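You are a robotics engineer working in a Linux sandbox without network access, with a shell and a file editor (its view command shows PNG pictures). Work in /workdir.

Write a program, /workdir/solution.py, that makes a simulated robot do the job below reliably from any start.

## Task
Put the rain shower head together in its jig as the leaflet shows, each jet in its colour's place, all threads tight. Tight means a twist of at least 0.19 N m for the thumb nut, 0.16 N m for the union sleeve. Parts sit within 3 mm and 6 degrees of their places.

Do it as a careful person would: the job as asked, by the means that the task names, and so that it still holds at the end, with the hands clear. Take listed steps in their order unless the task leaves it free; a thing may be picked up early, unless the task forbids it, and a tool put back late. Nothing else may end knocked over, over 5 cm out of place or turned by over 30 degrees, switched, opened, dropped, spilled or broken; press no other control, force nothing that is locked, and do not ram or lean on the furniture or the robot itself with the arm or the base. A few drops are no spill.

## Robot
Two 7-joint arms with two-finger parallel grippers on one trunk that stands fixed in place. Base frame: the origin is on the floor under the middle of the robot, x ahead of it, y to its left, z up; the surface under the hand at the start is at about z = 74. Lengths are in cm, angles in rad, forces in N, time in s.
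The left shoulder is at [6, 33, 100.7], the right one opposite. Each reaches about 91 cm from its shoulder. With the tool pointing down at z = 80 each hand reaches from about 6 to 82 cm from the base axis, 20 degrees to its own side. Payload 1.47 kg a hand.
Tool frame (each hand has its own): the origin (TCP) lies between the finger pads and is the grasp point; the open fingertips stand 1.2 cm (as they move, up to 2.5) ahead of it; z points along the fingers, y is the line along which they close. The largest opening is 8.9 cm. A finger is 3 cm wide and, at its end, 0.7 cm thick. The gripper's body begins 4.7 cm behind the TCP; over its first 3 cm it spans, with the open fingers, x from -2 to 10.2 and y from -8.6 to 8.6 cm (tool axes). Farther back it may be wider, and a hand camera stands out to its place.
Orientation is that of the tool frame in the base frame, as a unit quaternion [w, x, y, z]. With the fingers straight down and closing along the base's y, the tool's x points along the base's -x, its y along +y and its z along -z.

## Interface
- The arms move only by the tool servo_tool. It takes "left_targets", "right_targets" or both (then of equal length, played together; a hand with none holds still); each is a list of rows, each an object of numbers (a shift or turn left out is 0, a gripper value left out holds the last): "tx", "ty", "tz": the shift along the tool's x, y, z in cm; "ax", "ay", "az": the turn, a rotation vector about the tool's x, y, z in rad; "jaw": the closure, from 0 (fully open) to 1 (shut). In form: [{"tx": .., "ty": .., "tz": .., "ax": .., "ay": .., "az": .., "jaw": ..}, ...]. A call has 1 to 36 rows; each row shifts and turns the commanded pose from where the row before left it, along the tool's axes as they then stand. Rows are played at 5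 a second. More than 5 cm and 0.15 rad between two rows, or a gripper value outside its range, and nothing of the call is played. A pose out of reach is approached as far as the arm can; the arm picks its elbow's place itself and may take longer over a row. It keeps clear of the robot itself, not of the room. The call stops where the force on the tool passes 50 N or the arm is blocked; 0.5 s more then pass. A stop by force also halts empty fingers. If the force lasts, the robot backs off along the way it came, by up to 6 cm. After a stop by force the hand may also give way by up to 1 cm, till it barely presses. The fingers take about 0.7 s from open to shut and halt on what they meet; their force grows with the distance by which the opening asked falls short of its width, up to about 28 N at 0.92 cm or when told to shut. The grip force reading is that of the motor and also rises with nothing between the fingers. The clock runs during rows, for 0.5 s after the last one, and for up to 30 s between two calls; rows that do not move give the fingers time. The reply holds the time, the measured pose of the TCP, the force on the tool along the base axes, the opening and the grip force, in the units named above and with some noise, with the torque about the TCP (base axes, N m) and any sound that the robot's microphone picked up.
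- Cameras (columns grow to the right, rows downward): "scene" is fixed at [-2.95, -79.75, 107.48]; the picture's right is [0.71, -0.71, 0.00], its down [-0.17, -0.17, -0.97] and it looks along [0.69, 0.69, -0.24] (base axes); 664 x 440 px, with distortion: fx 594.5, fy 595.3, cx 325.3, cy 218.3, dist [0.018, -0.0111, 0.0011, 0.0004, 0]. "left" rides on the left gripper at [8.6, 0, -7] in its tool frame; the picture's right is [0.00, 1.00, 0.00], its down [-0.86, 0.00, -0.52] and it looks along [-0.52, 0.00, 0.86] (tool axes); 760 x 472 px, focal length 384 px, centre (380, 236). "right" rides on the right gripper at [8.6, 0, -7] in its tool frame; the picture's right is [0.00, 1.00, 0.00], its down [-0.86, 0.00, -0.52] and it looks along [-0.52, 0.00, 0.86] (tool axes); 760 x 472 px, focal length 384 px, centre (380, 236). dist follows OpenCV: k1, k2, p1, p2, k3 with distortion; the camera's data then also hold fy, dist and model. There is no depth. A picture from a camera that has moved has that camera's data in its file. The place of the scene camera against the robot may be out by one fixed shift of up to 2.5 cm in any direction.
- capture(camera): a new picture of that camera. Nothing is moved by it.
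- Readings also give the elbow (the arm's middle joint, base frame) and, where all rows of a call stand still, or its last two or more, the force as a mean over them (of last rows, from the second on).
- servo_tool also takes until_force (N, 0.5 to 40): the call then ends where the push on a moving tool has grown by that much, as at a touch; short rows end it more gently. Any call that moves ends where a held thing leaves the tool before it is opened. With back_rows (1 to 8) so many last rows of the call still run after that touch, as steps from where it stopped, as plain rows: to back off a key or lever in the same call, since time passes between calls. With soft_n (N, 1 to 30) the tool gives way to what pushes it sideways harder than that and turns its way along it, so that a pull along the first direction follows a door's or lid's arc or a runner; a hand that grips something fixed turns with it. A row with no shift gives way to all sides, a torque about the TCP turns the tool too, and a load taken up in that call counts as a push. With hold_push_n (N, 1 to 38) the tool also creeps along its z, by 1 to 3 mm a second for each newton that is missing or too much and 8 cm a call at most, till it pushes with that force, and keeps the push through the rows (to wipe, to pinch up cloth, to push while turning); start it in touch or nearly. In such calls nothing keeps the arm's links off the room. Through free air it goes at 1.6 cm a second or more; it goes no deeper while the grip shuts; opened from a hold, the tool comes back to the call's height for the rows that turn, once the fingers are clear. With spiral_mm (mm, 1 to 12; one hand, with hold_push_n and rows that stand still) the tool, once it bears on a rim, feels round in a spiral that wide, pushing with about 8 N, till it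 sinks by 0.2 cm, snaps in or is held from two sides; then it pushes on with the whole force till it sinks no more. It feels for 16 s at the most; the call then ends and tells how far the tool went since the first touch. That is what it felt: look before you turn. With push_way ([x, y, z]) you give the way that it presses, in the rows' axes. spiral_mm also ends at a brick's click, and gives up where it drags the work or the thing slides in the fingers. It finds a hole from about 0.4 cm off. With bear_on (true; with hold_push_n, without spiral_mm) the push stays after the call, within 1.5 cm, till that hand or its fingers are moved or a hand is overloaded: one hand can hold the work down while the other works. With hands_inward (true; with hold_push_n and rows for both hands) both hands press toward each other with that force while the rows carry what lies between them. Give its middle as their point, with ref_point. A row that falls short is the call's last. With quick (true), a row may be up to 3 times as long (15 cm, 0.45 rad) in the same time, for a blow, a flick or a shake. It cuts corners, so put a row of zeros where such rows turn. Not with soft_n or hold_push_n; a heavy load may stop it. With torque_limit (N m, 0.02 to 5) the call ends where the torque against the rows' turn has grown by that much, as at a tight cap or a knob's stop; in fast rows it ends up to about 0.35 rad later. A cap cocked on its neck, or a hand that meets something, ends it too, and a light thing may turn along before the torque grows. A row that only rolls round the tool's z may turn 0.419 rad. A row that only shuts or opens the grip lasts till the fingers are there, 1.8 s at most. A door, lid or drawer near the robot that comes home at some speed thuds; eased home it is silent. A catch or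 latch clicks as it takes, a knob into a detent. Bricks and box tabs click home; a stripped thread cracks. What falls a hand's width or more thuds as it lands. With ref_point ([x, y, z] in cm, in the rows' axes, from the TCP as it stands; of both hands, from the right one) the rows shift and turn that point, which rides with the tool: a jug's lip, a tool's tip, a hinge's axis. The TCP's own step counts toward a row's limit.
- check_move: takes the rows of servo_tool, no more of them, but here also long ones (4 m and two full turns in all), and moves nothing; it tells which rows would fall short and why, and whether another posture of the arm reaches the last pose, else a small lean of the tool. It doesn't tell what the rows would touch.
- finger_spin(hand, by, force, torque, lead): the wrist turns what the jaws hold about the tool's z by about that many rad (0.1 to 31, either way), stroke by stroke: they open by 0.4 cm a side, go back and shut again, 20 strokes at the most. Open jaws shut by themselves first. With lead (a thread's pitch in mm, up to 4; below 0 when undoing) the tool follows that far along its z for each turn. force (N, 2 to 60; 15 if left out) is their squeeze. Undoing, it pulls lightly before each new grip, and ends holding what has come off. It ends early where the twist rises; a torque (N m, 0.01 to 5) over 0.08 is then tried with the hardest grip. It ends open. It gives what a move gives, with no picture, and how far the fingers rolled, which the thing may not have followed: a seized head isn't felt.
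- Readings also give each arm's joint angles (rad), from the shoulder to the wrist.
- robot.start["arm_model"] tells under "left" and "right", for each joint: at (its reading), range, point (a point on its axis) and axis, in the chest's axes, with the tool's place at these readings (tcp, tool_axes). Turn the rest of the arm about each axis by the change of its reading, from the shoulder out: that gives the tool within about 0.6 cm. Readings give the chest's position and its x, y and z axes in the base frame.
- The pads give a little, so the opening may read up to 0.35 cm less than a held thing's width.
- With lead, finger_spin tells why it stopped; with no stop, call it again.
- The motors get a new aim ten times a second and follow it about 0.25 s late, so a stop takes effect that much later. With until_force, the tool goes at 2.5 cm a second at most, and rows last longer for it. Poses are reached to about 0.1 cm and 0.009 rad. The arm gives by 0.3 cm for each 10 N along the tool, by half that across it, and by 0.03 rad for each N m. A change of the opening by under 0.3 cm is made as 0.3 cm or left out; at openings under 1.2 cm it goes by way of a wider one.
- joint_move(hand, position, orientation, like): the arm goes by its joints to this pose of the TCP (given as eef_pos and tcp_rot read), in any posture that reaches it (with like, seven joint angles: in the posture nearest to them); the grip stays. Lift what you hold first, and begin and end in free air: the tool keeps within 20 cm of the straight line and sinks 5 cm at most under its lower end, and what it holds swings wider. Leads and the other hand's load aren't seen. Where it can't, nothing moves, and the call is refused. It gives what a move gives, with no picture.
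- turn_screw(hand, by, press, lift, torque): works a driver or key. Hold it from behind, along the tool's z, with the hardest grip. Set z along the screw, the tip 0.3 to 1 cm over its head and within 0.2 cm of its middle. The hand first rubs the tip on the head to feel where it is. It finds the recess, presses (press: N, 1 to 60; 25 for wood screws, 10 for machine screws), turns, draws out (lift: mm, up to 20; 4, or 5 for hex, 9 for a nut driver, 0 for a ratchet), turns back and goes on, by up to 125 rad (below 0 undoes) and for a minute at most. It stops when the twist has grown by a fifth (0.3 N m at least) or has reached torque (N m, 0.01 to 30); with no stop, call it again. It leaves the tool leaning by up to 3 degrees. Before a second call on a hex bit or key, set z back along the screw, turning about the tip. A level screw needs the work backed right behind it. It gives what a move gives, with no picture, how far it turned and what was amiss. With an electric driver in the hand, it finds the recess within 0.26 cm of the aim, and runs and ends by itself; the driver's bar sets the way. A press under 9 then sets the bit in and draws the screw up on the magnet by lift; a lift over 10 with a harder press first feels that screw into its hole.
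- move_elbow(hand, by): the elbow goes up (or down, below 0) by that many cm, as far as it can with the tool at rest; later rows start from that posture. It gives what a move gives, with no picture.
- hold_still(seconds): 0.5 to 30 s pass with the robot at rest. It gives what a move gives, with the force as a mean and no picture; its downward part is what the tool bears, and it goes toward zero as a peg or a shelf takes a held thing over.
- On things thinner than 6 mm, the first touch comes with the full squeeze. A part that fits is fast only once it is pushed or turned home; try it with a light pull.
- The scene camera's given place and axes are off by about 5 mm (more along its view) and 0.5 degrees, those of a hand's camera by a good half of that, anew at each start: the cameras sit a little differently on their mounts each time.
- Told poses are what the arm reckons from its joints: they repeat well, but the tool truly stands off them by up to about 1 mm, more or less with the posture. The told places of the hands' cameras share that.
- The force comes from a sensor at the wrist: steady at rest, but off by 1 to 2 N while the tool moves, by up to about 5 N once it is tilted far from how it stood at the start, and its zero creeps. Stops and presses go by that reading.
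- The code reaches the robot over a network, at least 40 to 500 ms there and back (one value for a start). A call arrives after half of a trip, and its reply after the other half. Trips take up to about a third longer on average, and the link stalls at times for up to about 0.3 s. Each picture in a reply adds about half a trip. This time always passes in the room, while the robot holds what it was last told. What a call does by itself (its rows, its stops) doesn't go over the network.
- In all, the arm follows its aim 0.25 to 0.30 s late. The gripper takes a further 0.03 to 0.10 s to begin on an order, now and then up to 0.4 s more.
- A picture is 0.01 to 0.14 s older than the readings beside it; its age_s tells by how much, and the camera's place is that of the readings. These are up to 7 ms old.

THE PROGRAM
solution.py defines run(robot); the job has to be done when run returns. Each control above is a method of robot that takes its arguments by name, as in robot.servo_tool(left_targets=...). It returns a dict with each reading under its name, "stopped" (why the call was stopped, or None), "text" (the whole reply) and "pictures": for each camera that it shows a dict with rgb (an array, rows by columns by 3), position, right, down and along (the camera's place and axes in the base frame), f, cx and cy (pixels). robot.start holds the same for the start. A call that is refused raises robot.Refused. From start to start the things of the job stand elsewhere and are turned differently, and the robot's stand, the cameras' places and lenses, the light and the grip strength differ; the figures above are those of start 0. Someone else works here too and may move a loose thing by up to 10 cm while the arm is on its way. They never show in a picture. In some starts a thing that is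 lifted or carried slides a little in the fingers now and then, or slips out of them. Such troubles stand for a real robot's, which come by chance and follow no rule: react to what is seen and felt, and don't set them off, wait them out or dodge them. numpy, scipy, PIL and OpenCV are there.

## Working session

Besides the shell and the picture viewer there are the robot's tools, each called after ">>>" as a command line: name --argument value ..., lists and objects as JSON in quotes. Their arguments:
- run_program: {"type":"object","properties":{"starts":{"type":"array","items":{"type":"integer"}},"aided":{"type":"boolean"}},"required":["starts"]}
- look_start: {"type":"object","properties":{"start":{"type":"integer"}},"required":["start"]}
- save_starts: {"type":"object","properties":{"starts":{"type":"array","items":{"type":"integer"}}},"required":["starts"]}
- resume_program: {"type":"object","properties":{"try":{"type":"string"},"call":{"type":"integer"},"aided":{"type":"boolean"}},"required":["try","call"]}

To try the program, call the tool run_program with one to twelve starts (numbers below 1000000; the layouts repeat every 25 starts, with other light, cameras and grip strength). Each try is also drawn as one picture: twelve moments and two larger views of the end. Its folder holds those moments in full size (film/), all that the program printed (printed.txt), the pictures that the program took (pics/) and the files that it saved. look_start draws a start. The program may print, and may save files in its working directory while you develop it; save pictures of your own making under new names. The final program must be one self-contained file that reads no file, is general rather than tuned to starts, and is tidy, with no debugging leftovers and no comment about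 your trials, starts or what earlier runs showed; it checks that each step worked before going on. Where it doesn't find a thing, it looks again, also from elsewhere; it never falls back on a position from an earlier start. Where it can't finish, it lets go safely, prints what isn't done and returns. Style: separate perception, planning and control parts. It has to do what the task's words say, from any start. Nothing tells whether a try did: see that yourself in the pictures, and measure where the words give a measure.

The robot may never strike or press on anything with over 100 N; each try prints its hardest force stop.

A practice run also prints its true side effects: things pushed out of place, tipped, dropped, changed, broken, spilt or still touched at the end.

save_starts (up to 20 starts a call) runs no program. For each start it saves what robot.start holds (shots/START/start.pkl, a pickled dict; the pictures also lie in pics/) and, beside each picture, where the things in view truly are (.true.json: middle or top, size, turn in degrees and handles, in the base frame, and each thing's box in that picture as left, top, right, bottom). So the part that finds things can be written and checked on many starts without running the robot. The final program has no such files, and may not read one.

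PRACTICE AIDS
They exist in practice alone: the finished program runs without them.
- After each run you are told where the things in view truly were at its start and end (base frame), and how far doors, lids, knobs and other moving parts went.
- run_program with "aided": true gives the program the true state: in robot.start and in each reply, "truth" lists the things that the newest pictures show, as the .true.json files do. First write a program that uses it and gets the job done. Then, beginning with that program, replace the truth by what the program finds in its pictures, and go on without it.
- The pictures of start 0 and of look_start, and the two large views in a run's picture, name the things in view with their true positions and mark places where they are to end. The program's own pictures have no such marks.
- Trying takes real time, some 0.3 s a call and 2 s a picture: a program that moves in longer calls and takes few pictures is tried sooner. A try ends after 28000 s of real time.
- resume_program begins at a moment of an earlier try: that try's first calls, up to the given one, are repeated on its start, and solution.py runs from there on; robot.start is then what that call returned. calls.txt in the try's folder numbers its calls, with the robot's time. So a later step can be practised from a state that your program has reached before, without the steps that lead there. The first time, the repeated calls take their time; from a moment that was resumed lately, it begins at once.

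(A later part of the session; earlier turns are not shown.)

```bash
cd /workdir && cat src/4_planning.py
```

```text
# =============================================================================
# Planning
# =============================================================================

FINGERS_DOWN = np.diag([1.0, -1.0, -1.0])
WRIST_TO_TCP, WRIST_OFFSET, ARM_REACH = 24.7, 7.6, 63.3
YAW_RANGE = 145 * DEG       # of the wrist, either way from the direction in which the arm points
LEAST_LEAN = -31 * DEG      # beyond it the camera no longer looks down
HAND_BALLS = np.array([[0, -3, -8.5, 3.5], [0, 3, -8.5, 3.5], [0, 0, -13, 5], [0, 0, -19, 5], [0, 0, -25, 5.5],
                       [5, 0, -9.5, 2], [8.6, -2, -7.6, 2.9], [8.6, 2, -7.6, 2.9]])
GRIP_MARGIN, RELEASE_MARGIN = 1.5, 0.9      # of the opening over a part's width
LOOK_HEIGHT = 5.0
FREE_SPEED, CARRY_SPEED = 4.8, 3.2          # cm a row
TURN_SPEED, ROLL_SPEED = 0.14, 0.41         # rad a row
TRAVEL_LEVEL = TABLE_Z + BALL_JOINT.height + 0.4   # nothing loose on the table is as high
CHANCE = np.random.default_rng(0)


@dataclass
class Thread:
    torque: float           # from which it is tight
    length: float           # how far it draws its part in
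    lead: float             # the same for one turn


@dataclass(eq=False)
class Seat:
    """The place of one part in the shower head."""
    shape: object
    foot: np.ndarray        # in the face plate's frame
    entry: float            # how far it sinks from the first possible touch
    thread: Thread = None
    part: Thing = None      # that has been fitted
    tight: bool = False
    attempts: int = 0

    @property
    def done(self):
        return self.part is not None and (self.tight or self.thread is None)

    def pose(self, scene):
        return scene.plate @ Pose(self.foot)

    def holds(self, scene, thing, slack=1.0):
        """Whether the thing is of the right kind and sits in this seat."""
        off = self.pose(scene).inverse() @ thing.pose
        tilt, rise = (15 * DEG, 0.35) if self.thread else (5 * DEG, 0.25) if self.shape in KIT else (1 * DEG, 0.17)
        return (thing.shape is self.shape and np.hypot(*off.p[:2]) < 0.7 and off.tilt < slack * tilt
                and -1 < off.p[2] < slack * rise)


def leaflet_steps():
    """The seats in the order of the leaflet; like parts go in from left to right."""
    spigot_top = RIM_HEIGHT + COVER.height + SPIGOT.height
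    limiter = spigot_top - 0.7
    ball = limiter + LIMITER.height - 0.55
    pipe_top, sleeve = ball + BALL_JOINT.height, spigot_top - 0.35
    jets = sorted(zip(JET_FOR_HOLE, HOLES), key=lambda pair: -pair[1][1])
    studs = sorted(STUD_FEET, key=lambda foot: -foot[1])
    return ([Seat(shape, hole - 0.55 * UP, 0.55) for shape, hole in jets]
            + [Seat(SEAL, 0 * UP, STUD.height), Seat(COVER, RIM_HEIGHT * UP, STUD.height - RIM_HEIGHT)]
            + [Seat(NUT, foot + (STUD.height - 0.55) * UP, 0.55, Thread(0.19, 0.55, 0.08)) for foot in studs]
            + [Seat(LIMITER, limiter * UP, 0.7), Seat(BALL_JOINT, ball * UP, 0.55),
               Seat(SLEEVE, sleeve * UP, pipe_top - sleeve, Thread(0.16, 0.45, 0.15)),
               Seat(FILTER, (pipe_top - 1.03) * UP, 1.03)])


def hand_rotation(yaw, lean, roll=0.0):
    """The tool's axes with the camera toward yaw and the fingers leaning that way from straight down."""
    return Rotation.from_euler("ZYX", [yaw, -lean, roll]).as_matrix() @ FINGERS_DOWN


def hand_angles(pose, shoulder):
    """Yaw, lean and roll of a tool pose; the yaw runs on through the wrist's whole range."""
    yaw, pitch, roll = Rotation.from_matrix(pose.R @ FINGERS_DOWN).as_euler("ZYX")
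    outward = bearing(pose.p - shoulder)
    return np.array([outward + wrap(yaw - outward), -pitch, roll])


def between(start, goal, shoulder, shares):
    """Tool poses on the way from start to goal that keep the wrist within its range."""
    a, b = hand_angles(start, shoulder), hand_angles(goal, shoulder)
    return [Pose(start.p + share * (goal.p - start.p), hand_rotation(*(a + share * (b - a)))) for share in shares]


def reach_cost(shoulder, pose, strain=0.0):
    """0 where the arm holds the tool pose with ease, infinite where it can't. A strain of 1 uses up the reserves."""
    joint = pose.p - WRIST_TO_TCP * pose.axis - shoulder
    wrist = joint - WRIST_OFFSET * unit(joint - (joint @ pose.axis) * pose.axis)
    twist = abs(wrap(pose.yaw - bearing(pose.p - shoulder)))
    lowest = shoulder[2] + joint[2] - WRIST_OFFSET * np.sin(pose.tilt)
    if (np.linalg.norm(wrist) > ARM_REACH + 0.7 * strain or np.hypot(*wrist[:2]) < 14 - 4 * strain
            or twist > YAW_RANGE + 15 * DEG * strain or lowest < TABLE_Z + 7):
        return np.inf
    crossing = max(0, -pose.p[1] * np.sign(shoulder[1]))
    return 1.5 * ramp(np.linalg.norm(wrist), ARM_REACH - 4, ARM_REACH) ** 2 + (twist / YAW_RANGE) ** 2 + crossing / 40


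def hand_balls(opening):
    """Points with radii, in the tool frame, that cover the underside of the hand."""
    finger = [(x, y, 0) for x in (-1.5, -0.75, 0, 0.75, 1.5) for y in (0, 0.7)]
    finger += [(x, y, back) for x in (-1.5, 1.5) for y in (0, 0.7) for back in (1, 2, 3)]
    finger += [(x, 1.35, back) for x in (-0.6, 0.6) for back in (0.8, 2, 3.2)]
    finger += [(x, y, back) for x in (-1.9, 0, 1.9) for y, back in ((0, 4.1), (1.4, 4.2), (2.8, 5.8), (4.2, 7.5))]
    x, y, back = np.array(finger).T
    return np.vstack([np.column_stack([x, side * (opening / 2 + y), fingertip(opening) - back, 0 * x])
                      for side in (-1, 1)] + [HAND_BALLS])


def part_balls(held):
    """The same for the underside of a held part."""
    shape = held.shape
    if shape in KIT:
        points = [circle(r, z) for r, *ends in shape.sections for z in ends]
    else:
        points = [square(half, 0)[::2] for half in ((shape.half, 6, 4, 2) if shape is COVER else (shape.half,))]
    return np.insert(held.pose(np.vstack(points)[:, :3]), 3, 0, axis=1)


class Room:
    """The free space round the things of a scene."""

    def __init__(self, scene, without=()):
        self.scene, self.blocks = scene, scene.blocks(without)

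    def clearance(self, pose, balls):
        """The least gap of the balls at pose. Heights are well known, so gaps in height count fourfold."""
        points, radii = pose(balls[:, :3]), balls[:, 3:]
        near = self.blocks[plan_distance(pose.p[None], self.blocks)[0] < 20]
        over = 4 * (points[:, 2:] - radii - near[:, 6])
        gaps = np.maximum(plan_distance(points, near) - radii, over)
        return min(gaps.min(initial=np.inf), 4 * (points[:, 2:] - radii - TABLE_Z).min(),
                   (self.scene.leaflet_distance(points) - 1.3 * radii[:, 0]).min())

    def cost(self, shoulder, pose, balls):
        """How awkward it is to bring the hand down to pose; infinite where it can't be done."""
        cost = max(reach_cost(shoulder, pose), reach_cost(shoulder, pose.raised(8)))
        if cost == np.inf or hand_angles(pose, shoulder)[1] < LEAST_LEAN:
            return np.inf
        gap = self.clearance(pose, balls)
        cost += 3 * sum(np.linalg.norm(pose.p - other.p) < 3 and np.linalg.norm(pose.R - other.R) < 0.3
                        for other in self.scene.tried)
        return cost + 2.5 * ramp(gap, 0.8, 0.15) ** 2 + self.scene.variety * CHANCE.random() if gap > 0.15 else np.inf

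    def lift_clear(self, pose, balls):
        while self.clearance(pose.raised(-0.6), balls) < 0.8:
            pose = pose.raised(0.5)
        return pose

    def route(self, shoulder, start, goal, balls):
        """The corners of a low way from start to goal that passes over everything, or None."""
        ends = [pose.raised(max(0, TRAVEL_LEVEL - (pose(balls[:, :3])[:, 2] - balls[:, 3]).min())) for pose in (start, goal)]
        lowest = min(end.p[2] for end in ends)
        ways = sorted(itertools.product(np.arange(0, 26, 1.0), (0, 10, 20)), key=lambda way: way[0] + 0.7 * way[1])
        for rise, retreat in ways:
            tops = [end.raised(max(0, lowest + rise - end.p[2])) for end in ends]
            way = [tops[0], *(top.shifted([-retreat, 0, 0]) for top in tops if retreat), tops[1]]
            if all(self._passable(shoulder, a, b, balls) for a, b in zip(way, way[1:])):
                return way + [goal]
        return None

    def _passable(self, shoulder, start, goal, balls):
        swing = abs(hand_angles(start, shoulder) - hand_angles(goal, shoulder)).sum()
        steps = int(np.linalg.norm(goal.p - start.p) / 1.5 + swing / 0.15) + 2
        return all(reach_cost(shoulder, pose, 1.0) < np.inf and self.clearance(pose.raised(-1.0), balls) > 1.2
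                   for pose in between(start, goal, shoulder, np.linspace(0, 1, steps)))


def pinch(point, under, rotation, width):
    """The tool pose that takes point between the pads, their lowest corner this far under it."""
    lean = np.arcsin(rotation[2, 0])
    sin, cos = abs(np.sin(lean)) + 1e-9, np.cos(lean)
    inset = np.clip((under - 0.15 * cos) / sin, 0.25, 1.5 - 0.6 * ramp(abs(lean), 0, 25 * DEG))
    depth = min((under - inset * sin) / cos, 1.0)
    return Pose(point - rotation @ [np.sign(lean) * (inset - 1.5), 0, fingertip(width) - depth], rotation)


@dataclass
class Move:
    """A way to take a part with one arm and put it somewhere."""
    cost: float
    arm: object
    pick: Pose
    place: Pose
    width: float


YAWS = np.arange(-180, 180, 15) * DEG


def pinch_points(thing, floor):
    """Yields the points at which a round part can be pinched, how far under each the pads reach, and the width there."""
    shape, pose, hold = thing.shape, thing.pose, thing.shape.hold
    if pose.tilt < 35 * DEG:
        yield pose(hold.pinch * UP), hold.pinch - hold.lowest, hold.width
        return
    for radius, z0, z1 in shape.sections:
        point = pose(UP * (hold.pinch if z0 < hold.pinch < z1 else (z0 + z1) / 2))
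        wider = [pose(z * UP)[2] + np.sqrt(r ** 2 - radius ** 2) * np.sin(pose.tilt)
                 for r, *ends in shape.sections if r > radius for z in ends]
        free = point[2] - max([floor, *wider]) - 0.17
        if free > 0.12:
            yield from ((point, under, 2 * radius) for under in set(np.clip([0.35, 1.1], 0, max(free, 0.2))))


def grips(thing, floor, leans):
    """Yields the tool poses in which the thing can be gripped, each with the width between the pads and a cost."""
    shape, pose, hold = thing.shape, thing.pose, thing.shape.hold
    if shape in KIT:
        yaws = YAWS + (0 if thing.upright else bearing(pose.axis))
        for (point, under, width), yaw, lean in itertools.product(pinch_points(thing, floor), yaws, leans):
            skew = abs(pose.axis @ heading(yaw + 90 * DEG))
            if skew * max(shape.height, 2) < 1.05:
                yield pinch(point, under, hand_rotation(yaw, lean), width), width, 8 * skew + 1.1 - under
        return
    places = [(0 * UP, yaw) for yaw in YAWS]
    if shape is SEAL:
        places = [(SEAL_WALL * heading(wall), wall + side) for wall in YAWS[::6] for side in (-90 * DEG, 90 * DEG)]
    for (point, yaw), lean in itertools.product(places, leans):
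        tool = pinch(point + hold.pinch * UP, hold.pinch - hold.lowest, hand_rotation(yaw, lean), hold.width)
        yield pose @ tool, hold.width, 0


def as_held(thing, tool):
    """The thing in the frame of a tool that grips it: the pads turn its axis into their plane."""
    pose = tool.inverse() @ thing.pose
    squaring = unit(np.cross([0, 1, 0], pose.axis)) * np.arcsin(pose.axis[1])
    return Thing(thing.shape, pose.turned(squaring, [0, 0, 2.0]))


def set_down(held, middle, yaw, tilt=0.0):
    """The tool pose, its camera toward yaw, that has the held part's middle at middle and its top
    leaning that way by tilt."""
    up = held.pose.axis
    sideways = unit(np.array([0, -1.0, 0]) + up[1] * up)
    R = turn(yaw * UP) @ turn([0, tilt, 0]) @ np.array([np.cross(sideways, up), sideways, up])
    return Pose(middle - R @ held.middle, R)


def seated_poses(held, goal):
    """The tool poses that have the held part at goal, or turned there in a way that makes no difference."""
    if held.shape in KIT:
        return [set_down(held, goal(held.shape.middle), yaw) for yaw in YAWS]
    return [goal.turned(quarter * 90 * DEG * UP, goal.p) @ held.pose.inverse() for quarter in range(4)]


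def aligned(held, tool, goal):
    """The tool pose next to tool that has the held part at goal."""
    if held.shape in KIT:
        return set_down(held, goal(held.shape.middle), bearing(np.cross(UP, tool.R[:, 1])))
    return max(seated_poses(held, goal), key=lambda pose: np.trace(pose.R.T @ tool.R))


def hook_poses(held, place):
    """The way in for the seal frame, which shrinks in a grip: tipped, its far wall goes
    down behind the far studs, is drawn against them, and is laid level round all four."""
    seal = place @ held.pose
    across = place.R[:, 1] * np.sign(place.R[:, 1] @ (seal.p - place.p))
    wall = seal.p - SEAL_WALL * across
    tipped = place.turned(7 * DEG * np.cross(UP, across), wall)
    over = STUD.height + 0.35
    return [tipped.raised(over + 2.5).shifted(3.5 * across), tipped.raised(over).shifted(3.5 * across),
            tipped.raised(over), place.raised(1.3)]


def pick_options(room, arms, thing, leans):
    """Yields cost, arm, tool pose, width and the part as held, for each way to pick the thing up."""
    for (pose, width, cost), arm in itertools.product(grips(thing, room.scene.floor_at(thing.middle), leans), arms):
        cost += room.cost(arm.shoulder, pose, hand_balls(width + GRIP_MARGIN))
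        if cost < np.inf:
            yield cost, arm, pose, width, as_held(thing, pose)


def cheapest_picks(room, arms, thing, leans):
    """Of the picks that leave the part alike in the same hand, the cheapest."""
    picks = {}
    for option in sorted(pick_options(room, arms, thing, leans), key=lambda option: option[0]):
        _, arm, _, _, held = option
        attitude = held.pose.axis if thing.shape in KIT else held.pose.R.ravel()
        picks.setdefault((arm, *np.round(attitude * 20 + 0.25)), option)
    return list(picks.values())


def plan_fitting(scene, arms, thing, seat):
    """The best move that takes the thing straight to its seat, or None."""
    room, moves = Room(scene, [thing]), []
    righting = thing.shape in (BALL_JOINT, FILTER) and thing.pose.tilt > 35 * DEG
    if not (righting or thing.upright):
        return None
    leans = np.array([-28, -20, -10, 0] if righting else [0, 10, 20, 28, 36]) * DEG
    for cost, arm, pick, width, held in cheapest_picks(room, arms, thing, leans):
        balls = hand_balls(width + RELEASE_MARGIN)
        for place in seated_poses(held, seat.pose(scene)):
            if thing.shape is SEAL and room.clearance(hook_poses(held, place)[1], part_balls(held)) < 0.2:
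                continue
            total = cost + room.cost(arm.shoulder, place, balls) + abs(np.pi - place.tilt) / (30 * DEG)
            moves.append(Move(total, arm, pick, place, width))
    return cheapest(moves)


def cheapest(moves):
    return min((move for move in moves if move.cost < np.inf), key=lambda move: move.cost, default=None)


def free_spots(room, shape, near):
    """A few bare places on the table with room for the shape, the handiest first."""
    scene = room.scene
    size = shape.height / 2 + 2.5 if shape in KIT else 1.42 * shape.half + 0.5
    cells = xyz(MAP_X, MAP_Y, TABLE_Z)[::5, ::5][scene.inland[::5, ::5] > size + 3]
    gap = np.minimum(plan_distance(cells, room.blocks).min(1), scene.leaflet_distance(cells) - 3) - size
    cost = np.linalg.norm(cells[:, :2] - near[:2], axis=1) - 4 * np.minimum(gap, 4)
    chosen = []
    for cell in cells[gap > 0][np.argsort(cost[gap > 0])]:
        if len(chosen) < 6 and all(flat_distance(cell, other) > 9 for other in chosen):
            chosen.append(cell)
    return chosen


def release_cost(shape, tilt):
    """How unwelcome it is to let a part go on the table at this tilt: least where it falls on its foot."""
    if shape not in KIT or tilt <= shape.steady:
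        return 4 * tilt
    rest = min((*shape.rests, np.pi), key=lambda rest: abs(rest - tilt))
    return 3 + 3 * rest + 8 * abs(tilt - rest)


def plan_release(room, picks, spots):
    """The best move that begins with one of the picks and leaves the part at one of the spots, or None."""
    options = [(pick[0] + release_cost(pick[4].shape, abs(tilt)) + 0.4 * rank, pick, spot, tilt)
               for pick in picks for rank, spot in enumerate(spots)
               for tilt in (np.arange(-180, 180, 4) * DEG if pick[4].shape in KIT else [0.0])
               if set_down(pick[4], spot, 0, tilt).tilt > 120 * DEG]
    moves = [Move(np.inf, *[None] * 4)]
    for cost, (_, arm, pick, width, held), spot, tilt in sorted(options, key=lambda option: option[0]):
        if cost > min(move.cost for move in moves):
            break
        depth = held.shape.depth(abs(tilt)) if held.shape in KIT else held.shape.middle[2]
        for yaw in YAWS[::2]:
            place = set_down(held, spot + depth * UP, yaw, tilt)
            toward_robot = max(0, -np.sin(tilt) * np.cos(yaw))
            more = room.cost(arm.shoulder, place, hand_balls(width + GRIP_MARGIN)) + toward_robot
            moves.append(Move(cost + more, arm, pick, place, width))
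        moves = [min(moves, key=lambda move: move.cost)]
    return cheapest(moves)


def plan_put_down(scene, arm):
    """The best move that leaves the held part on the table, or None."""
    room = Room(scene)
    spots = free_spots(room, arm.held.shape, np.array([52, arm.pose.p[1] + 15 * arm.sign]))
    return plan_release(room, [(0, arm, arm.pose, arm.opening, arm.held)], spots)


def plan_regrip(scene, arms, thing, seat):
    """The best move that leaves the thing on the table in a handier place or attitude, or None."""
    room = Room(scene, [thing])
    spots = free_spots(room, thing.shape, np.array([52, 0.5 * seat.pose(scene).p[1] + 0.6 * thing.middle[1]]))
    picks = cheapest_picks(room, arms, thing, np.array([-28, -15, 0, 15, 30, 42, 54]) * DEG)
    return plan_release(room, [(cost + np.pi - pose.tilt, arm, pose, *rest) for cost, arm, pose, *rest in picks], spots)


def plan_nudge(scene, arms, thing, seat):
    """The best push with shut fingers, or None: one that makes the seal frame drop off
    the rim into its seat, or one that brings a small part to where there is more room."""
    room, others = Room(scene), Room(scene, [thing])
    if thing.shape in KIT:
        ways, half = heading(YAWS[::2]), max(thing.shape.radius, thing.shape.height / 2)
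    else:
        downhill = bearing(thing.pose.axis)
        ways, half = [heading(downhill - wrap(downhill - seat.pose(scene).yaw, 90 * DEG))], thing.shape.half
    moves = []
    for way, arm, yaw, lean, rise in itertools.product(ways, arms, YAWS[::6], (0, 15 * DEG, 30 * DEG), (0.2, 0.8)):
        start = pinch(thing.middle - (half + 2.2) * way + rise * UP, 0.3, hand_rotation(bearing(way) + yaw, lean), 0)
        end = start.shifted(3.5 * way)
        gain = min(others.clearance(Pose(thing.middle + 2 * way), np.zeros((1, 4))), 3)
        cost = room.cost(arm.shoulder, start, hand_balls(0)) + reach_cost(arm.shoulder, end) + lean + rise - gain
        moves.append(Move(cost, arm, start, end, 0))
    return cheapest(moves)


@dataclass
class Stroke:
    """How an arm turns a threaded part: from the first yaw, clockwise, to the last."""
    merit: float
    arm: object
    lean: float
    first: float
    last: float

    def pose(self, thing, yaw):
        """The tool pose at this yaw; it sinks a little along the stroke, as the thread does."""
        hold = thing.shape.hold
        point = thing.pose.p + (hold.pinch + 0.2 * ramp(yaw, self.last, self.first + 0.01)) * UP
        return pinch(point, hold.pinch - hold.lowest, hand_rotation(yaw, self.lean), hold.width)

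    def arc(self, thing, start, end):
        """Tool poses, a row apart, from one yaw to another."""
        count = int(abs(end - start) / (TURN_SPEED if self.lean else ROLL_SPEED)) + 2
        return [self.pose(thing, yaw) for yaw in np.linspace(start, end, count)]


def plan_stroke(scene, arms, thing):
    """The stroke that turns the thing fast and with ease, or None."""
    room = Room(scene, [other for other in scene.built if other.shape in KIT and flat_distance(other.middle, thing.middle) < 1])
    balls, strokes = hand_balls(thing.shape.hold.width + RELEASE_MARGIN), []
    for arm, lean in itertools.product(arms, np.array([0, 12, 20, 28, 36, 44]) * DEG):
        yaws = bearing(thing.pose.p - arm.shoulder) + np.arange(140, -141, -10) * DEG * (0.5 if lean else 1)
        poses = [Stroke(0, arm, lean, yaw, yaw).pose(thing, yaw) for yaw in yaws]
        usable = [reach_cost(arm.shoulder, pose.shifted(1.5 * unit(pose.p - arm.shoulder))) < np.inf
                  and room.clearance(pose, balls) > 0.5 for pose in poses]
        for ok, run in itertools.groupby(zip(usable, yaws), key=lambda pair: pair[0]):
            run = [yaw for _, yaw in run]
            sweep = run[0] - run[-1]
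            if ok and sweep > 25 * DEG:
                pace = sweep / (5 + sweep * (3 if lean else 1))
                ease = 1 - 0.7 * lean - flat_distance(arm.shoulder, thing.pose.p) / 400
                strokes.append(Stroke(pace * ease, arm, lean, run[0], run[-1]))
    return max(strokes, key=lambda stroke: stroke.merit, default=None)


def sighting(tool, point, height=0.0):
    """The tool pose, shifted level, from which the camera shows point in its middle column,
    this far (in focal lengths) over the picture's middle."""
    camera = tool @ CAMERA_IN_TOOL
    ray = camera.R @ [0, -height, 1]
    return tool.shifted(point - camera.p - ray * (point[2] - camera.p[2]) / ray[2])


def viewpoints(scene, arm, point, height, count):
    """Up to count tool poses, this high over point, that show it aslant from sides as different as can be."""
    room, balls = Room(scene), hand_balls(0)
    poses = [sighting(Pose(point + height * UP, hand_rotation(yaw, lean * DEG)), point, 0.15)
             for yaw in YAWS[::2] for lean in (-18, 0, 15, 30, 45)]
    options = [(room.cost(arm.shoulder, pose, balls), pose) for pose in poses if room.clearance(pose, balls) > 1.5]
    options = [(cost, pose, unit(pose(CAMERA_IN_TOOL.p) - point)) for cost, pose in options if cost < np.inf]
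    chosen = []
    while options and len(chosen) < count:
        def worth(option):
            spread = [np.linalg.norm(option[2] - other[2]) + 0.3 * abs(wrap(option[1].yaw - other[1].yaw))
                      + 0.6 * abs(option[1].R[2, 0] - other[1].R[2, 0])
                      for other in chosen]
            return min(spread, default=0) + 0.5 * np.hypot(*option[2][:2]) - 0.3 * option[0]
        chosen.append(options.pop(int(np.argmax([worth(option) for option in options]))))
    return sorted((pose for _, pose, _ in chosen), key=lambda pose: hand_angles(pose, arm.shoulder)[0])
```

```bash
cd /workdir && cat src/5_control.py src/9_dev.py src/x4.py
```

```text
# =============================================================================
# Control
# =============================================================================

MAX_ROWS = 36
EASY_POSTURE = [0.0, 0.3, 0.0, 1.7, 0.0, 1.0, 0.0]


class Trouble(Exception):
    """A step didn't go as planned; it may be tried again."""


class OutOfReach(Trouble):
    """The arm, in the posture that it has, didn't get to its aim."""


def jaw(opening):
    return {"jaw": float(np.clip(1 - opening / MAX_OPENING, 0, 1))}


def row(start, goal):
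    step = start.inverse() @ goal
    values = np.r_[step.p, Rotation.from_matrix(step.R).as_rotvec()].round(5)
    return {key: float(value) for key, value in zip(("tx", "ty", "tz", "ax", "ay", "az"), values) if value}


def eased(rows_at_full_speed):
    """The share of a way that is done after each row, with a gentle start and end."""
    for count in itertools.count(1):
        speeds = np.minimum(np.minimum(np.arange(1, count + 1) / 2, np.arange(count, 0, -1) / 3), 1)
        if speeds.sum() >= rows_at_full_speed:
            return np.cumsum(speeds) / speeds.sum()


class Arm:
    """One arm with its gripper and camera. Its poses are in the frame that both arms share."""

    def __init__(self, robot, side):
        self.robot, self.side = robot, side
        self.sign = 1 if side == "left" else -1
        self.shoulder = np.add(robot.start["chest position"], robot.start["arm_model"][side]["point"][0])
        self.rest = Pose([59, 56 * self.sign, TABLE_Z + 16], hand_rotation(20 * DEG * self.sign, 0))
        self.camera = Camera()
        self.reading_offset = np.zeros(3)
        self.held = None        # the part between the fingers, with its pose in the tool frame
        self.read(robot.start)
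        self.aim = self.pose    # where the rows played so far should have brought the tool

    def read(self, reply):
        w, x, y, z = reply[f"{self.side}_tcp_rot"]
        self.pose = Pose(reply[f"{self.side}_eef_pos"] + self.reading_offset, Rotation.from_quat([x, y, z, w]).as_matrix())
        self.force, self.torque, self.joints = (np.array(reply[f"{self.side}_{name}"])
                                                for name in ("ft_force", "torque", "joint angles"))
        self.opening = reply[f"{self.side}_gripper_width"]

    @property
    def yaw(self):
        return hand_angles(self.pose, self.shoulder)[0]

    @property
    def resting(self):
        return flat_distance(self.pose.p, self.rest.p) < 3 and self.pose.p[2] > self.rest.p[2] - 1

    @property
    def wound_up(self):
        """Whether the joints have drifted so far that the arm no longer has its full reach."""
        return bool((abs(self.joints[:5:2]) > [2.1, 2.1, 1.75]).any())

    def play(self, steps, opening=None, **options):
        """Plays the steps, each a tool pose or an opening of the fingers; opening is taken on
        the way. Tells whether one of the options ended them early."""
        rows = []
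        for step in steps:
            if isinstance(step, Pose):
                rows.append(row(self.aim, step))
                self.aim = step
            else:
                rows.append(jaw(step))
        if opening is not None:
            rows[len(rows) // 2].update(jaw(opening))
        stopped = None
        while rows and not stopped:
            reply = self.robot.servo_tool(**{f"{self.side}_targets": rows[:MAX_ROWS]}, **options)
            self.read(reply)
            rows, stopped = rows[MAX_ROWS:], reply["stopped"]
        if stopped or "out of reach" in reply["text"]:
            self.aim = self.pose
        if stopped and "left the tool" in stopped:
            self.held = None
            raise Trouble(f"it slipped out of the {self.side} hand")
        if stopped and not options:
            raise Trouble(f"the {self.side} arm {stopped}")
        return bool(stopped)

    def go(self, *goals, speed=FREE_SPEED, **options):
        """Moves through the goals. Tells whether one of the options ended the move early."""
        poses = [self.aim]
        for goal in goals:
            swing = np.linalg.norm(hand_angles(goal, self.shoulder) - hand_angles(poses[-1], self.shoulder))
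            length = max(np.linalg.norm(goal.p - poses[-1].p) / speed, swing / TURN_SPEED)
            if length > 0.02 or goal is goals[-1]:
                poses += between(poses[-1], goal, self.shoulder, eased(length))
        ended_early = self.play(poses[1:], **options)
        if not ended_early and np.linalg.norm(self.pose.p - goals[-1].p) > 1.5:
            self.aim = self.pose
            raise OutOfReach(f"the {self.side} arm fell short of its aim")
        return ended_early

    def trim(self):
        """In free air: takes in part of what the tool stands off its aim. The rest is chance."""
        self.aim = between(self.aim, self.pose, self.shoulder, [0.6])[0]

    def align(self, goal):
        """Moves to goal, in free air, as exactly as the arm can."""
        for _ in range(4):
            self.go(goal, speed=1.5)
            self.trim()
            if flat_distance(self.pose.p, goal.p) < 0.07 and abs(self.pose.p[2] - goal.p[2]) < 0.12:
                break

    def look(self, wait=True):
        """Takes a picture, by default once the arm has come to rest in free air."""
        if wait:
            self.play([self.aim])
            self.trim()
        view = View(self.robot.capture(camera=self.side)["pictures"][self.side], self.camera, self.opening)
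        shift = view.tool.p - self.pose.p
        self.reading_offset += shift
        self.pose, self.aim = view.tool, self.aim.shifted(shift)
        return view

    def face_forward(self):
        """From the start: goes to rest, rolling the camera round the way that the wrist's range allows."""
        start, yaw = self.aim, self.aim.yaw
        yaw += 2 * np.pi * round((self.joints[-1] - yaw) / (2 * np.pi))
        self.play([Pose(start.p + ramp(share, 0, np.array([0.8, 0.8, 1])) * (self.rest.p - start.p),
                        turn(share * (self.rest.yaw - yaw) * UP) @ start.R) for share in eased(28)], 0)

    def unwind(self):
        """At its rest: takes an easy posture again, if it can, where joints have drifted toward their ends."""
        if abs(self.joints[::2]).max() > 1.6:
            x, y, z, w = Rotation.from_matrix(self.rest.R).as_quat()
            with suppress(self.robot.Refused):
                self.read(self.robot.joint_move(hand=self.side, position=self.rest.raised(3).p.tolist(),
                                                orientation=[float(v) for v in (w, x, y, z)], like=EASY_POSTURE))
            self.aim = self.pose

    def push(self, force, **options):
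        """Bears down with this force."""
        self.play([self.aim] * 5, hold_push_n=force, push_way=(-self.pose.R[2]).tolist(), **options)
        self.aim = self.pose

    def grip(self, width, squeeze=None):
        """Shuts the fingers on something this wide, by squeeze more than that or else with
        full force. Tells whether they met it."""
        self.play([width + 0.45, width - squeeze if squeeze else 0])
        return self.grips(width)

    def grips(self, width):
        return max(0.15, width - 0.5) < self.opening < width + 0.35

    def open(self, opening):
        self.held = None
        self.play([opening])
        self.aim = self.pose

    def twist(self, axis_point):
        """The torque on the tool about the upright line through axis_point."""
        return self.torque[2] + np.cross(self.pose.p - axis_point, self.force)[2] / 100


# ---------------- development wrapper ----------------
import sys, time, pickle, traceback
np.set_printoptions(precision=2, suppress=True, linewidth=200)
class Dev: call=0; t=0; truth=[]; crops=[]; fits=[]; quiet=False; job=None
def _f(v): return '['+' '.join(f'{x:.2f}' for x in np.ravel(v))+']'
def _who():
    return '/'.join([f.name for f in traceback.extract_stack() if f.name in vars(Job) and f.name not in('run','bring','follow_route','run_down','look_round')][-2:])
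class Spy:
    def __init__(s, robot): s.r=robot; s.start=robot.start; s.Refused=robot.Refused
    def __getattr__(s, name):
        def call(**kw):
            r=getattr(s.r,name)(**kw); Dev.call+=1; Dev.t=r.get('t',Dev.t); Dev.truth=r.get('truth',Dev.truth)
            if name!='capture':
                h=kw.get('hand') or ('left' if 'left_targets' in kw else 'right'); rows=kw.get(h+'_targets',[])
                a=[a for a in Dev.job.arms if a.side==h][0]; a.read(r)
                o={k:v for k,v in kw.items() if not k.endswith('targets') and k not in('push_way','like','orientation')}
                print(f'  #{Dev.call} {Dev.t} {_who()} {h[0]} n{len(rows)}',o or '',_f(a.pose.p),np.round(hand_angles(a.pose,a.shoulder)[:2]/DEG).astype(int),'F',a.force,'Tz',a.torque[2],'w',a.opening,r[h+'_gripper_force'],'J',a.joints.round(1),('STOP '+r['stopped'].split('): ')[-1][:48]) if r['stopped'] else '',('HEARD '+str(r['heard'])) if r.get('heard') else '',[l[:150] for l in r['text'].split('\n') if 'short' in l] or '')
            return r
        return call
def _crop(view,shape,pose,label,size=200):
    c=pose(shape.middle); u=view.project(c); d=view.pose.inverse()(c)[2]
    s=size/2/((3.0 if isinstance(shape,Round) else 12)*384/d)
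    M=np.array([[s,0,size/2-s*u[0]],[0,s,size/2-s*u[1]]])
    im=(255*(cv2.warpAffine(view.rgb[...,::-1].copy(),M,(size,size)).clip(0,255)/255)**0.7).astype(np.uint8)
    for q in view.outline(shape,pose)[1]@M[:,:2].T+M[:,2]:
        if 0<=q[0]<size-1 and 0<=q[1]<size-1: im[int(q[1]):int(q[1])+2,int(q[0]):int(q[0])+2]=(255,0,255)
    im=im[::-1,::-1].copy(); cv2.putText(im,label,(2,12),0,0.42,(0,0,0),3); cv2.putText(im,label,(2,12),0,0.42,(0,255,255)); return im
def _true(shape,pose):
    c=pose(shape.middle); T=[t for t in Dev.truth if t['name']==shape.name]
    if not T: return ''
    t=min(T,key=lambda t:np.linalg.norm(t['centre']-c)); return f"TRUE-est {_f(t['centre']-c)} tilt {t['tilt']} yaw {t['yaw']}" if np.linalg.norm(t['centre']-c)<25 else ''
def _note(tag,th,views,old=None):
    if views and ('pick' in tag or 'check_hold' in tag):
        for t in Dev.truth:
            if t['name']==th.shape.name and np.linalg.norm(t['centre']-th.middle)<3: tag+=' inhand'+_f(views[0].tool.inverse()(np.array(t['centre'])))
    print(f' SEE #{Dev.call} {tag} {th.shape.name} {_f(th.pose.p)} tilt {th.pose.tilt/DEG:.1f} yaw {th.pose.yaw/DEG:.1f} score {th.score:.2f}',('d '+_f(th.pose.p-old.p)) if old else '',_true(th.shape,th.pose))
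    if views: Dev.crops.append((Dev.call,tag,th.shape.name,cv2.imencode('.jpg',_crop(views[-1],th.shape,th.pose,f'{Dev.call} {tag.split(" ")[0][-10:]} {th.score:.2f}'),[1,92])[1]))
_settle=settle
def settle(shape,pose,views,*a,**k):
    th=_settle(shape,pose,views,*a,**k)
    if not Dev.quiet:
        _note(_who(),th,views,pose); Dev.fits.append((Dev.call,_who(),shape.name,pose.p,pose.R,th.pose.p,th.pose.R,[v.tag for v in views],a))
    return th
_fh=find_held
def find_held(held,view):
    th=_fh(held,view); _note('slid',Thing(th.shape,view.tool@th.pose,th.score),[view],view.tool@held.pose); return th
_vinit=View.__init__
def _vi(s,picture,camera,opening):
    _vinit(s,picture,camera,opening); s.tag=(Dev.call,[a.side for a in Dev.job.arms if a.camera is camera][0],opening); Dev.views.append((s.tag,Dev.truth))
View.__init__=_vi; Dev.views=[]; Dev.stocks=[]
def _spy_scene(name):
    old_f=getattr(Scene,name)
    def f(s,*a):
        views=a[-1]; old=list(s.loose); t=time.process_time(); Dev.quiet=True
        arg=None if len(a)<2 else a[0].name if name=='leads' else (a[0].shape.name,a[0].pose.p,a[0].pose.R)
        Dev.stocks.append((Dev.call,[v.tag for v in views],s.plate.p,s.plate.R,s.leaflet.p,s.leaflet.R,list(s.clutter),[[(x.shape.name,x.pose.p,x.pose.R) for x in l] for l in(s.loose,s.built)],name,arg))
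        r=old_f(s,*a); Dev.quiet=False; cpu=round(time.process_time()-t,1)
        if name=='take_stock':
            for th in s.loose: _note('stock',th,best_views(views,th.middle)[:1])
            print(' STOCK missing',[(k.name,s.missing(k)) for k in(*KIT,SEAL,COVER) if s.missing(k)],'cpu',cpu)
        elif name=='leads': print(f' LEADS #{Dev.call} k{len(Dev.stocks)-1}',[(_f(x.middle),round(x.pose.tilt/DEG),round(x.score,2)) for x in r[:4]],'cpu',cpu,'true',[(t['centre'],t['tilt']) for t in Dev.truth if t['name']==a[0].name])
        else:
            found=r; r=best(r) if r else None
            _note('identify' if r else 'NOTFOUND',r or a[0],views)
            tr=_true(a[0].shape,(r or a[0]).pose).split('yaw')[0].replace('TRUE-est','T')
            print(f'ID k{len(Dev.stocks)-1}',a[0].shape.name,(f'z{r.middle[2]:.1f} t{r.pose.tilt/DEG:.0f} s{r.score:.2f}' if r else 'none'),tr); return found
        return r
    setattr(Scene,name,f)
for _n in('take_stock','leads','identify'): _spy_scene(_n)
_choose=Job.choose
def _ch(s,seat):
    t=time.process_time(); th,m,pl=_choose(s,seat)
    print(' PLAN' if pl is plan_fitting and th.upright else 'PLAN',pl.__name__[5:],m.arm.side[0],*[np.round(hand_angles(p,m.arm.shoulder)[:2]/DEG).astype(int) for p in(m.pick,m.place)],f'c{m.cost:.1f}'); return th,m,pl
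Job.choose=_ch
_jinit=Job.__init__
def _ji(s,robot): _jinit(s,robot); Dev.job=s; experiment(s)
Job.__init__=_ji
def experiment(job): pass
_run=run
def run(robot):
    out=sys.stdout; sys.stdout=open('log.txt','w',buffering=1); t=time.time()
    try: _run(Spy(robot))
    except Exception: traceback.print_exc(file=sys.stdout); print('CRASH',file=out)
    finally:
        print('real',time.time()-t,'cpu',time.process_time())
        pickle.dump(dict(crops=Dev.crops,fits=Dev.fits,views=Dev.views,stocks=Dev.stocks,cams={a.side:(a.camera.mount,a.camera.offset) for a in Dev.job.arms}),open('dev.pkl','wb'))
        print('left',len(Dev.job.to_do),'real',int(time.time()-t),file=out)
_rd=Job.run_down
def _run_down(s,*a):
    r=_rd(s,*a); print('turned',round(r[0],1),r[1]); return r
Job.run_down=_run_down
_wr=Job.wrench
def _wrench(*a):
    r=_wr(*a); print(' BORE',round(r,3)); return r
Job.wrench=staticmethod(_wrench)
def _guard(name):
    f=getattr(Job,name)
    def g(s,*a):
        try: return f(s,*a)
        except (Trouble,s.robot.Refused): raise
        except Exception as e:
            print(' '+traceback.format_exc().replace('\n','\n ')); Dev.bugs+=1
            if Dev.bugs>4: raise
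            raise Trouble('BUG '+repr(e))
    setattr(Job,name,g)
Dev.bugs=0; _guard('bring'); _guard('tighten')
# fault injection
ATTEMPTS=10
def experiment(job):
    Dev.seed=int(abs(job.robot.start['left_eef_pos'][0])*100+abs(job.robot.start['right_eef_pos'][1])*100)+SALT; Dev.rng=np.random.default_rng(Dev.seed); Dev.drop=Dev.slide=False
SALT=1
_gb=Job.get_bearings
def _bear(s):
    _gb(s); back=Dev.seed%2 or any(t.shape is BALL_JOINT and not t.upright for t in s.scene.loose)
    s.seats=s.seats[10:13]+s.seats[15:] if back else s.seats[:11]; print('MODE','back' if back else 'front')
Job.get_bearings=_bear
_pick=Job.pick
def _pk(s,thing,move):
    _pick(s,thing,move); seat=s.to_do[0]; u=Dev.rng.random(); p=0.3 if thing.shape in JET_FOR_HOLE else 0.75
    if seat.shape is COVER and s.seats[0] is seat: p=0.3
    Dev.drop=seat.attempts==1 and u<p; Dev.slide=seat.attempts==1 and u>0.9
Job.pick=_pk
_play=Arm.play
def _pl(s,steps,opening=None,**o):
    if Dev.drop and s.held and len(steps)>6:
        Dev.drop=False; n=len(steps); i=max(3,int(n*Dev.rng.random()**0.33)); i=min(i,n-1)
        if i>20: _play(s,steps[:i-12]); steps=steps[i-12:]; i=12
        rows=[]
        for st in steps[:i+2]: rows.append(row(s.aim,st)); s.aim=st
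        rows[i-1].update(jaw(s.opening+1.3)); s.read(s.robot.servo_tool(**{s.side+'_targets':rows})); s.aim=s.pose; s.held=None
        raise Trouble('DROP at %s'%_f(Dev.job.scene.plate.inverse()(s.pose.p).round()).replace('.00',''))
    return _play(s,steps,opening,**o)
Arm.play=_pl
_chk=Job.check_hold
def _ck(*a):
    _chk(*a)
    if Dev.slide: Dev.slide=False; raise Trouble('FAKE slide')
Job.check_hold=staticmethod(_ck)
_ti=Job.tighten
def _t(s,seat):
    if seat.shape is NUT and seat is not s.seats[1]: seat.tight=True
    else: _ti(s,seat)
Job.tighten=_t
```

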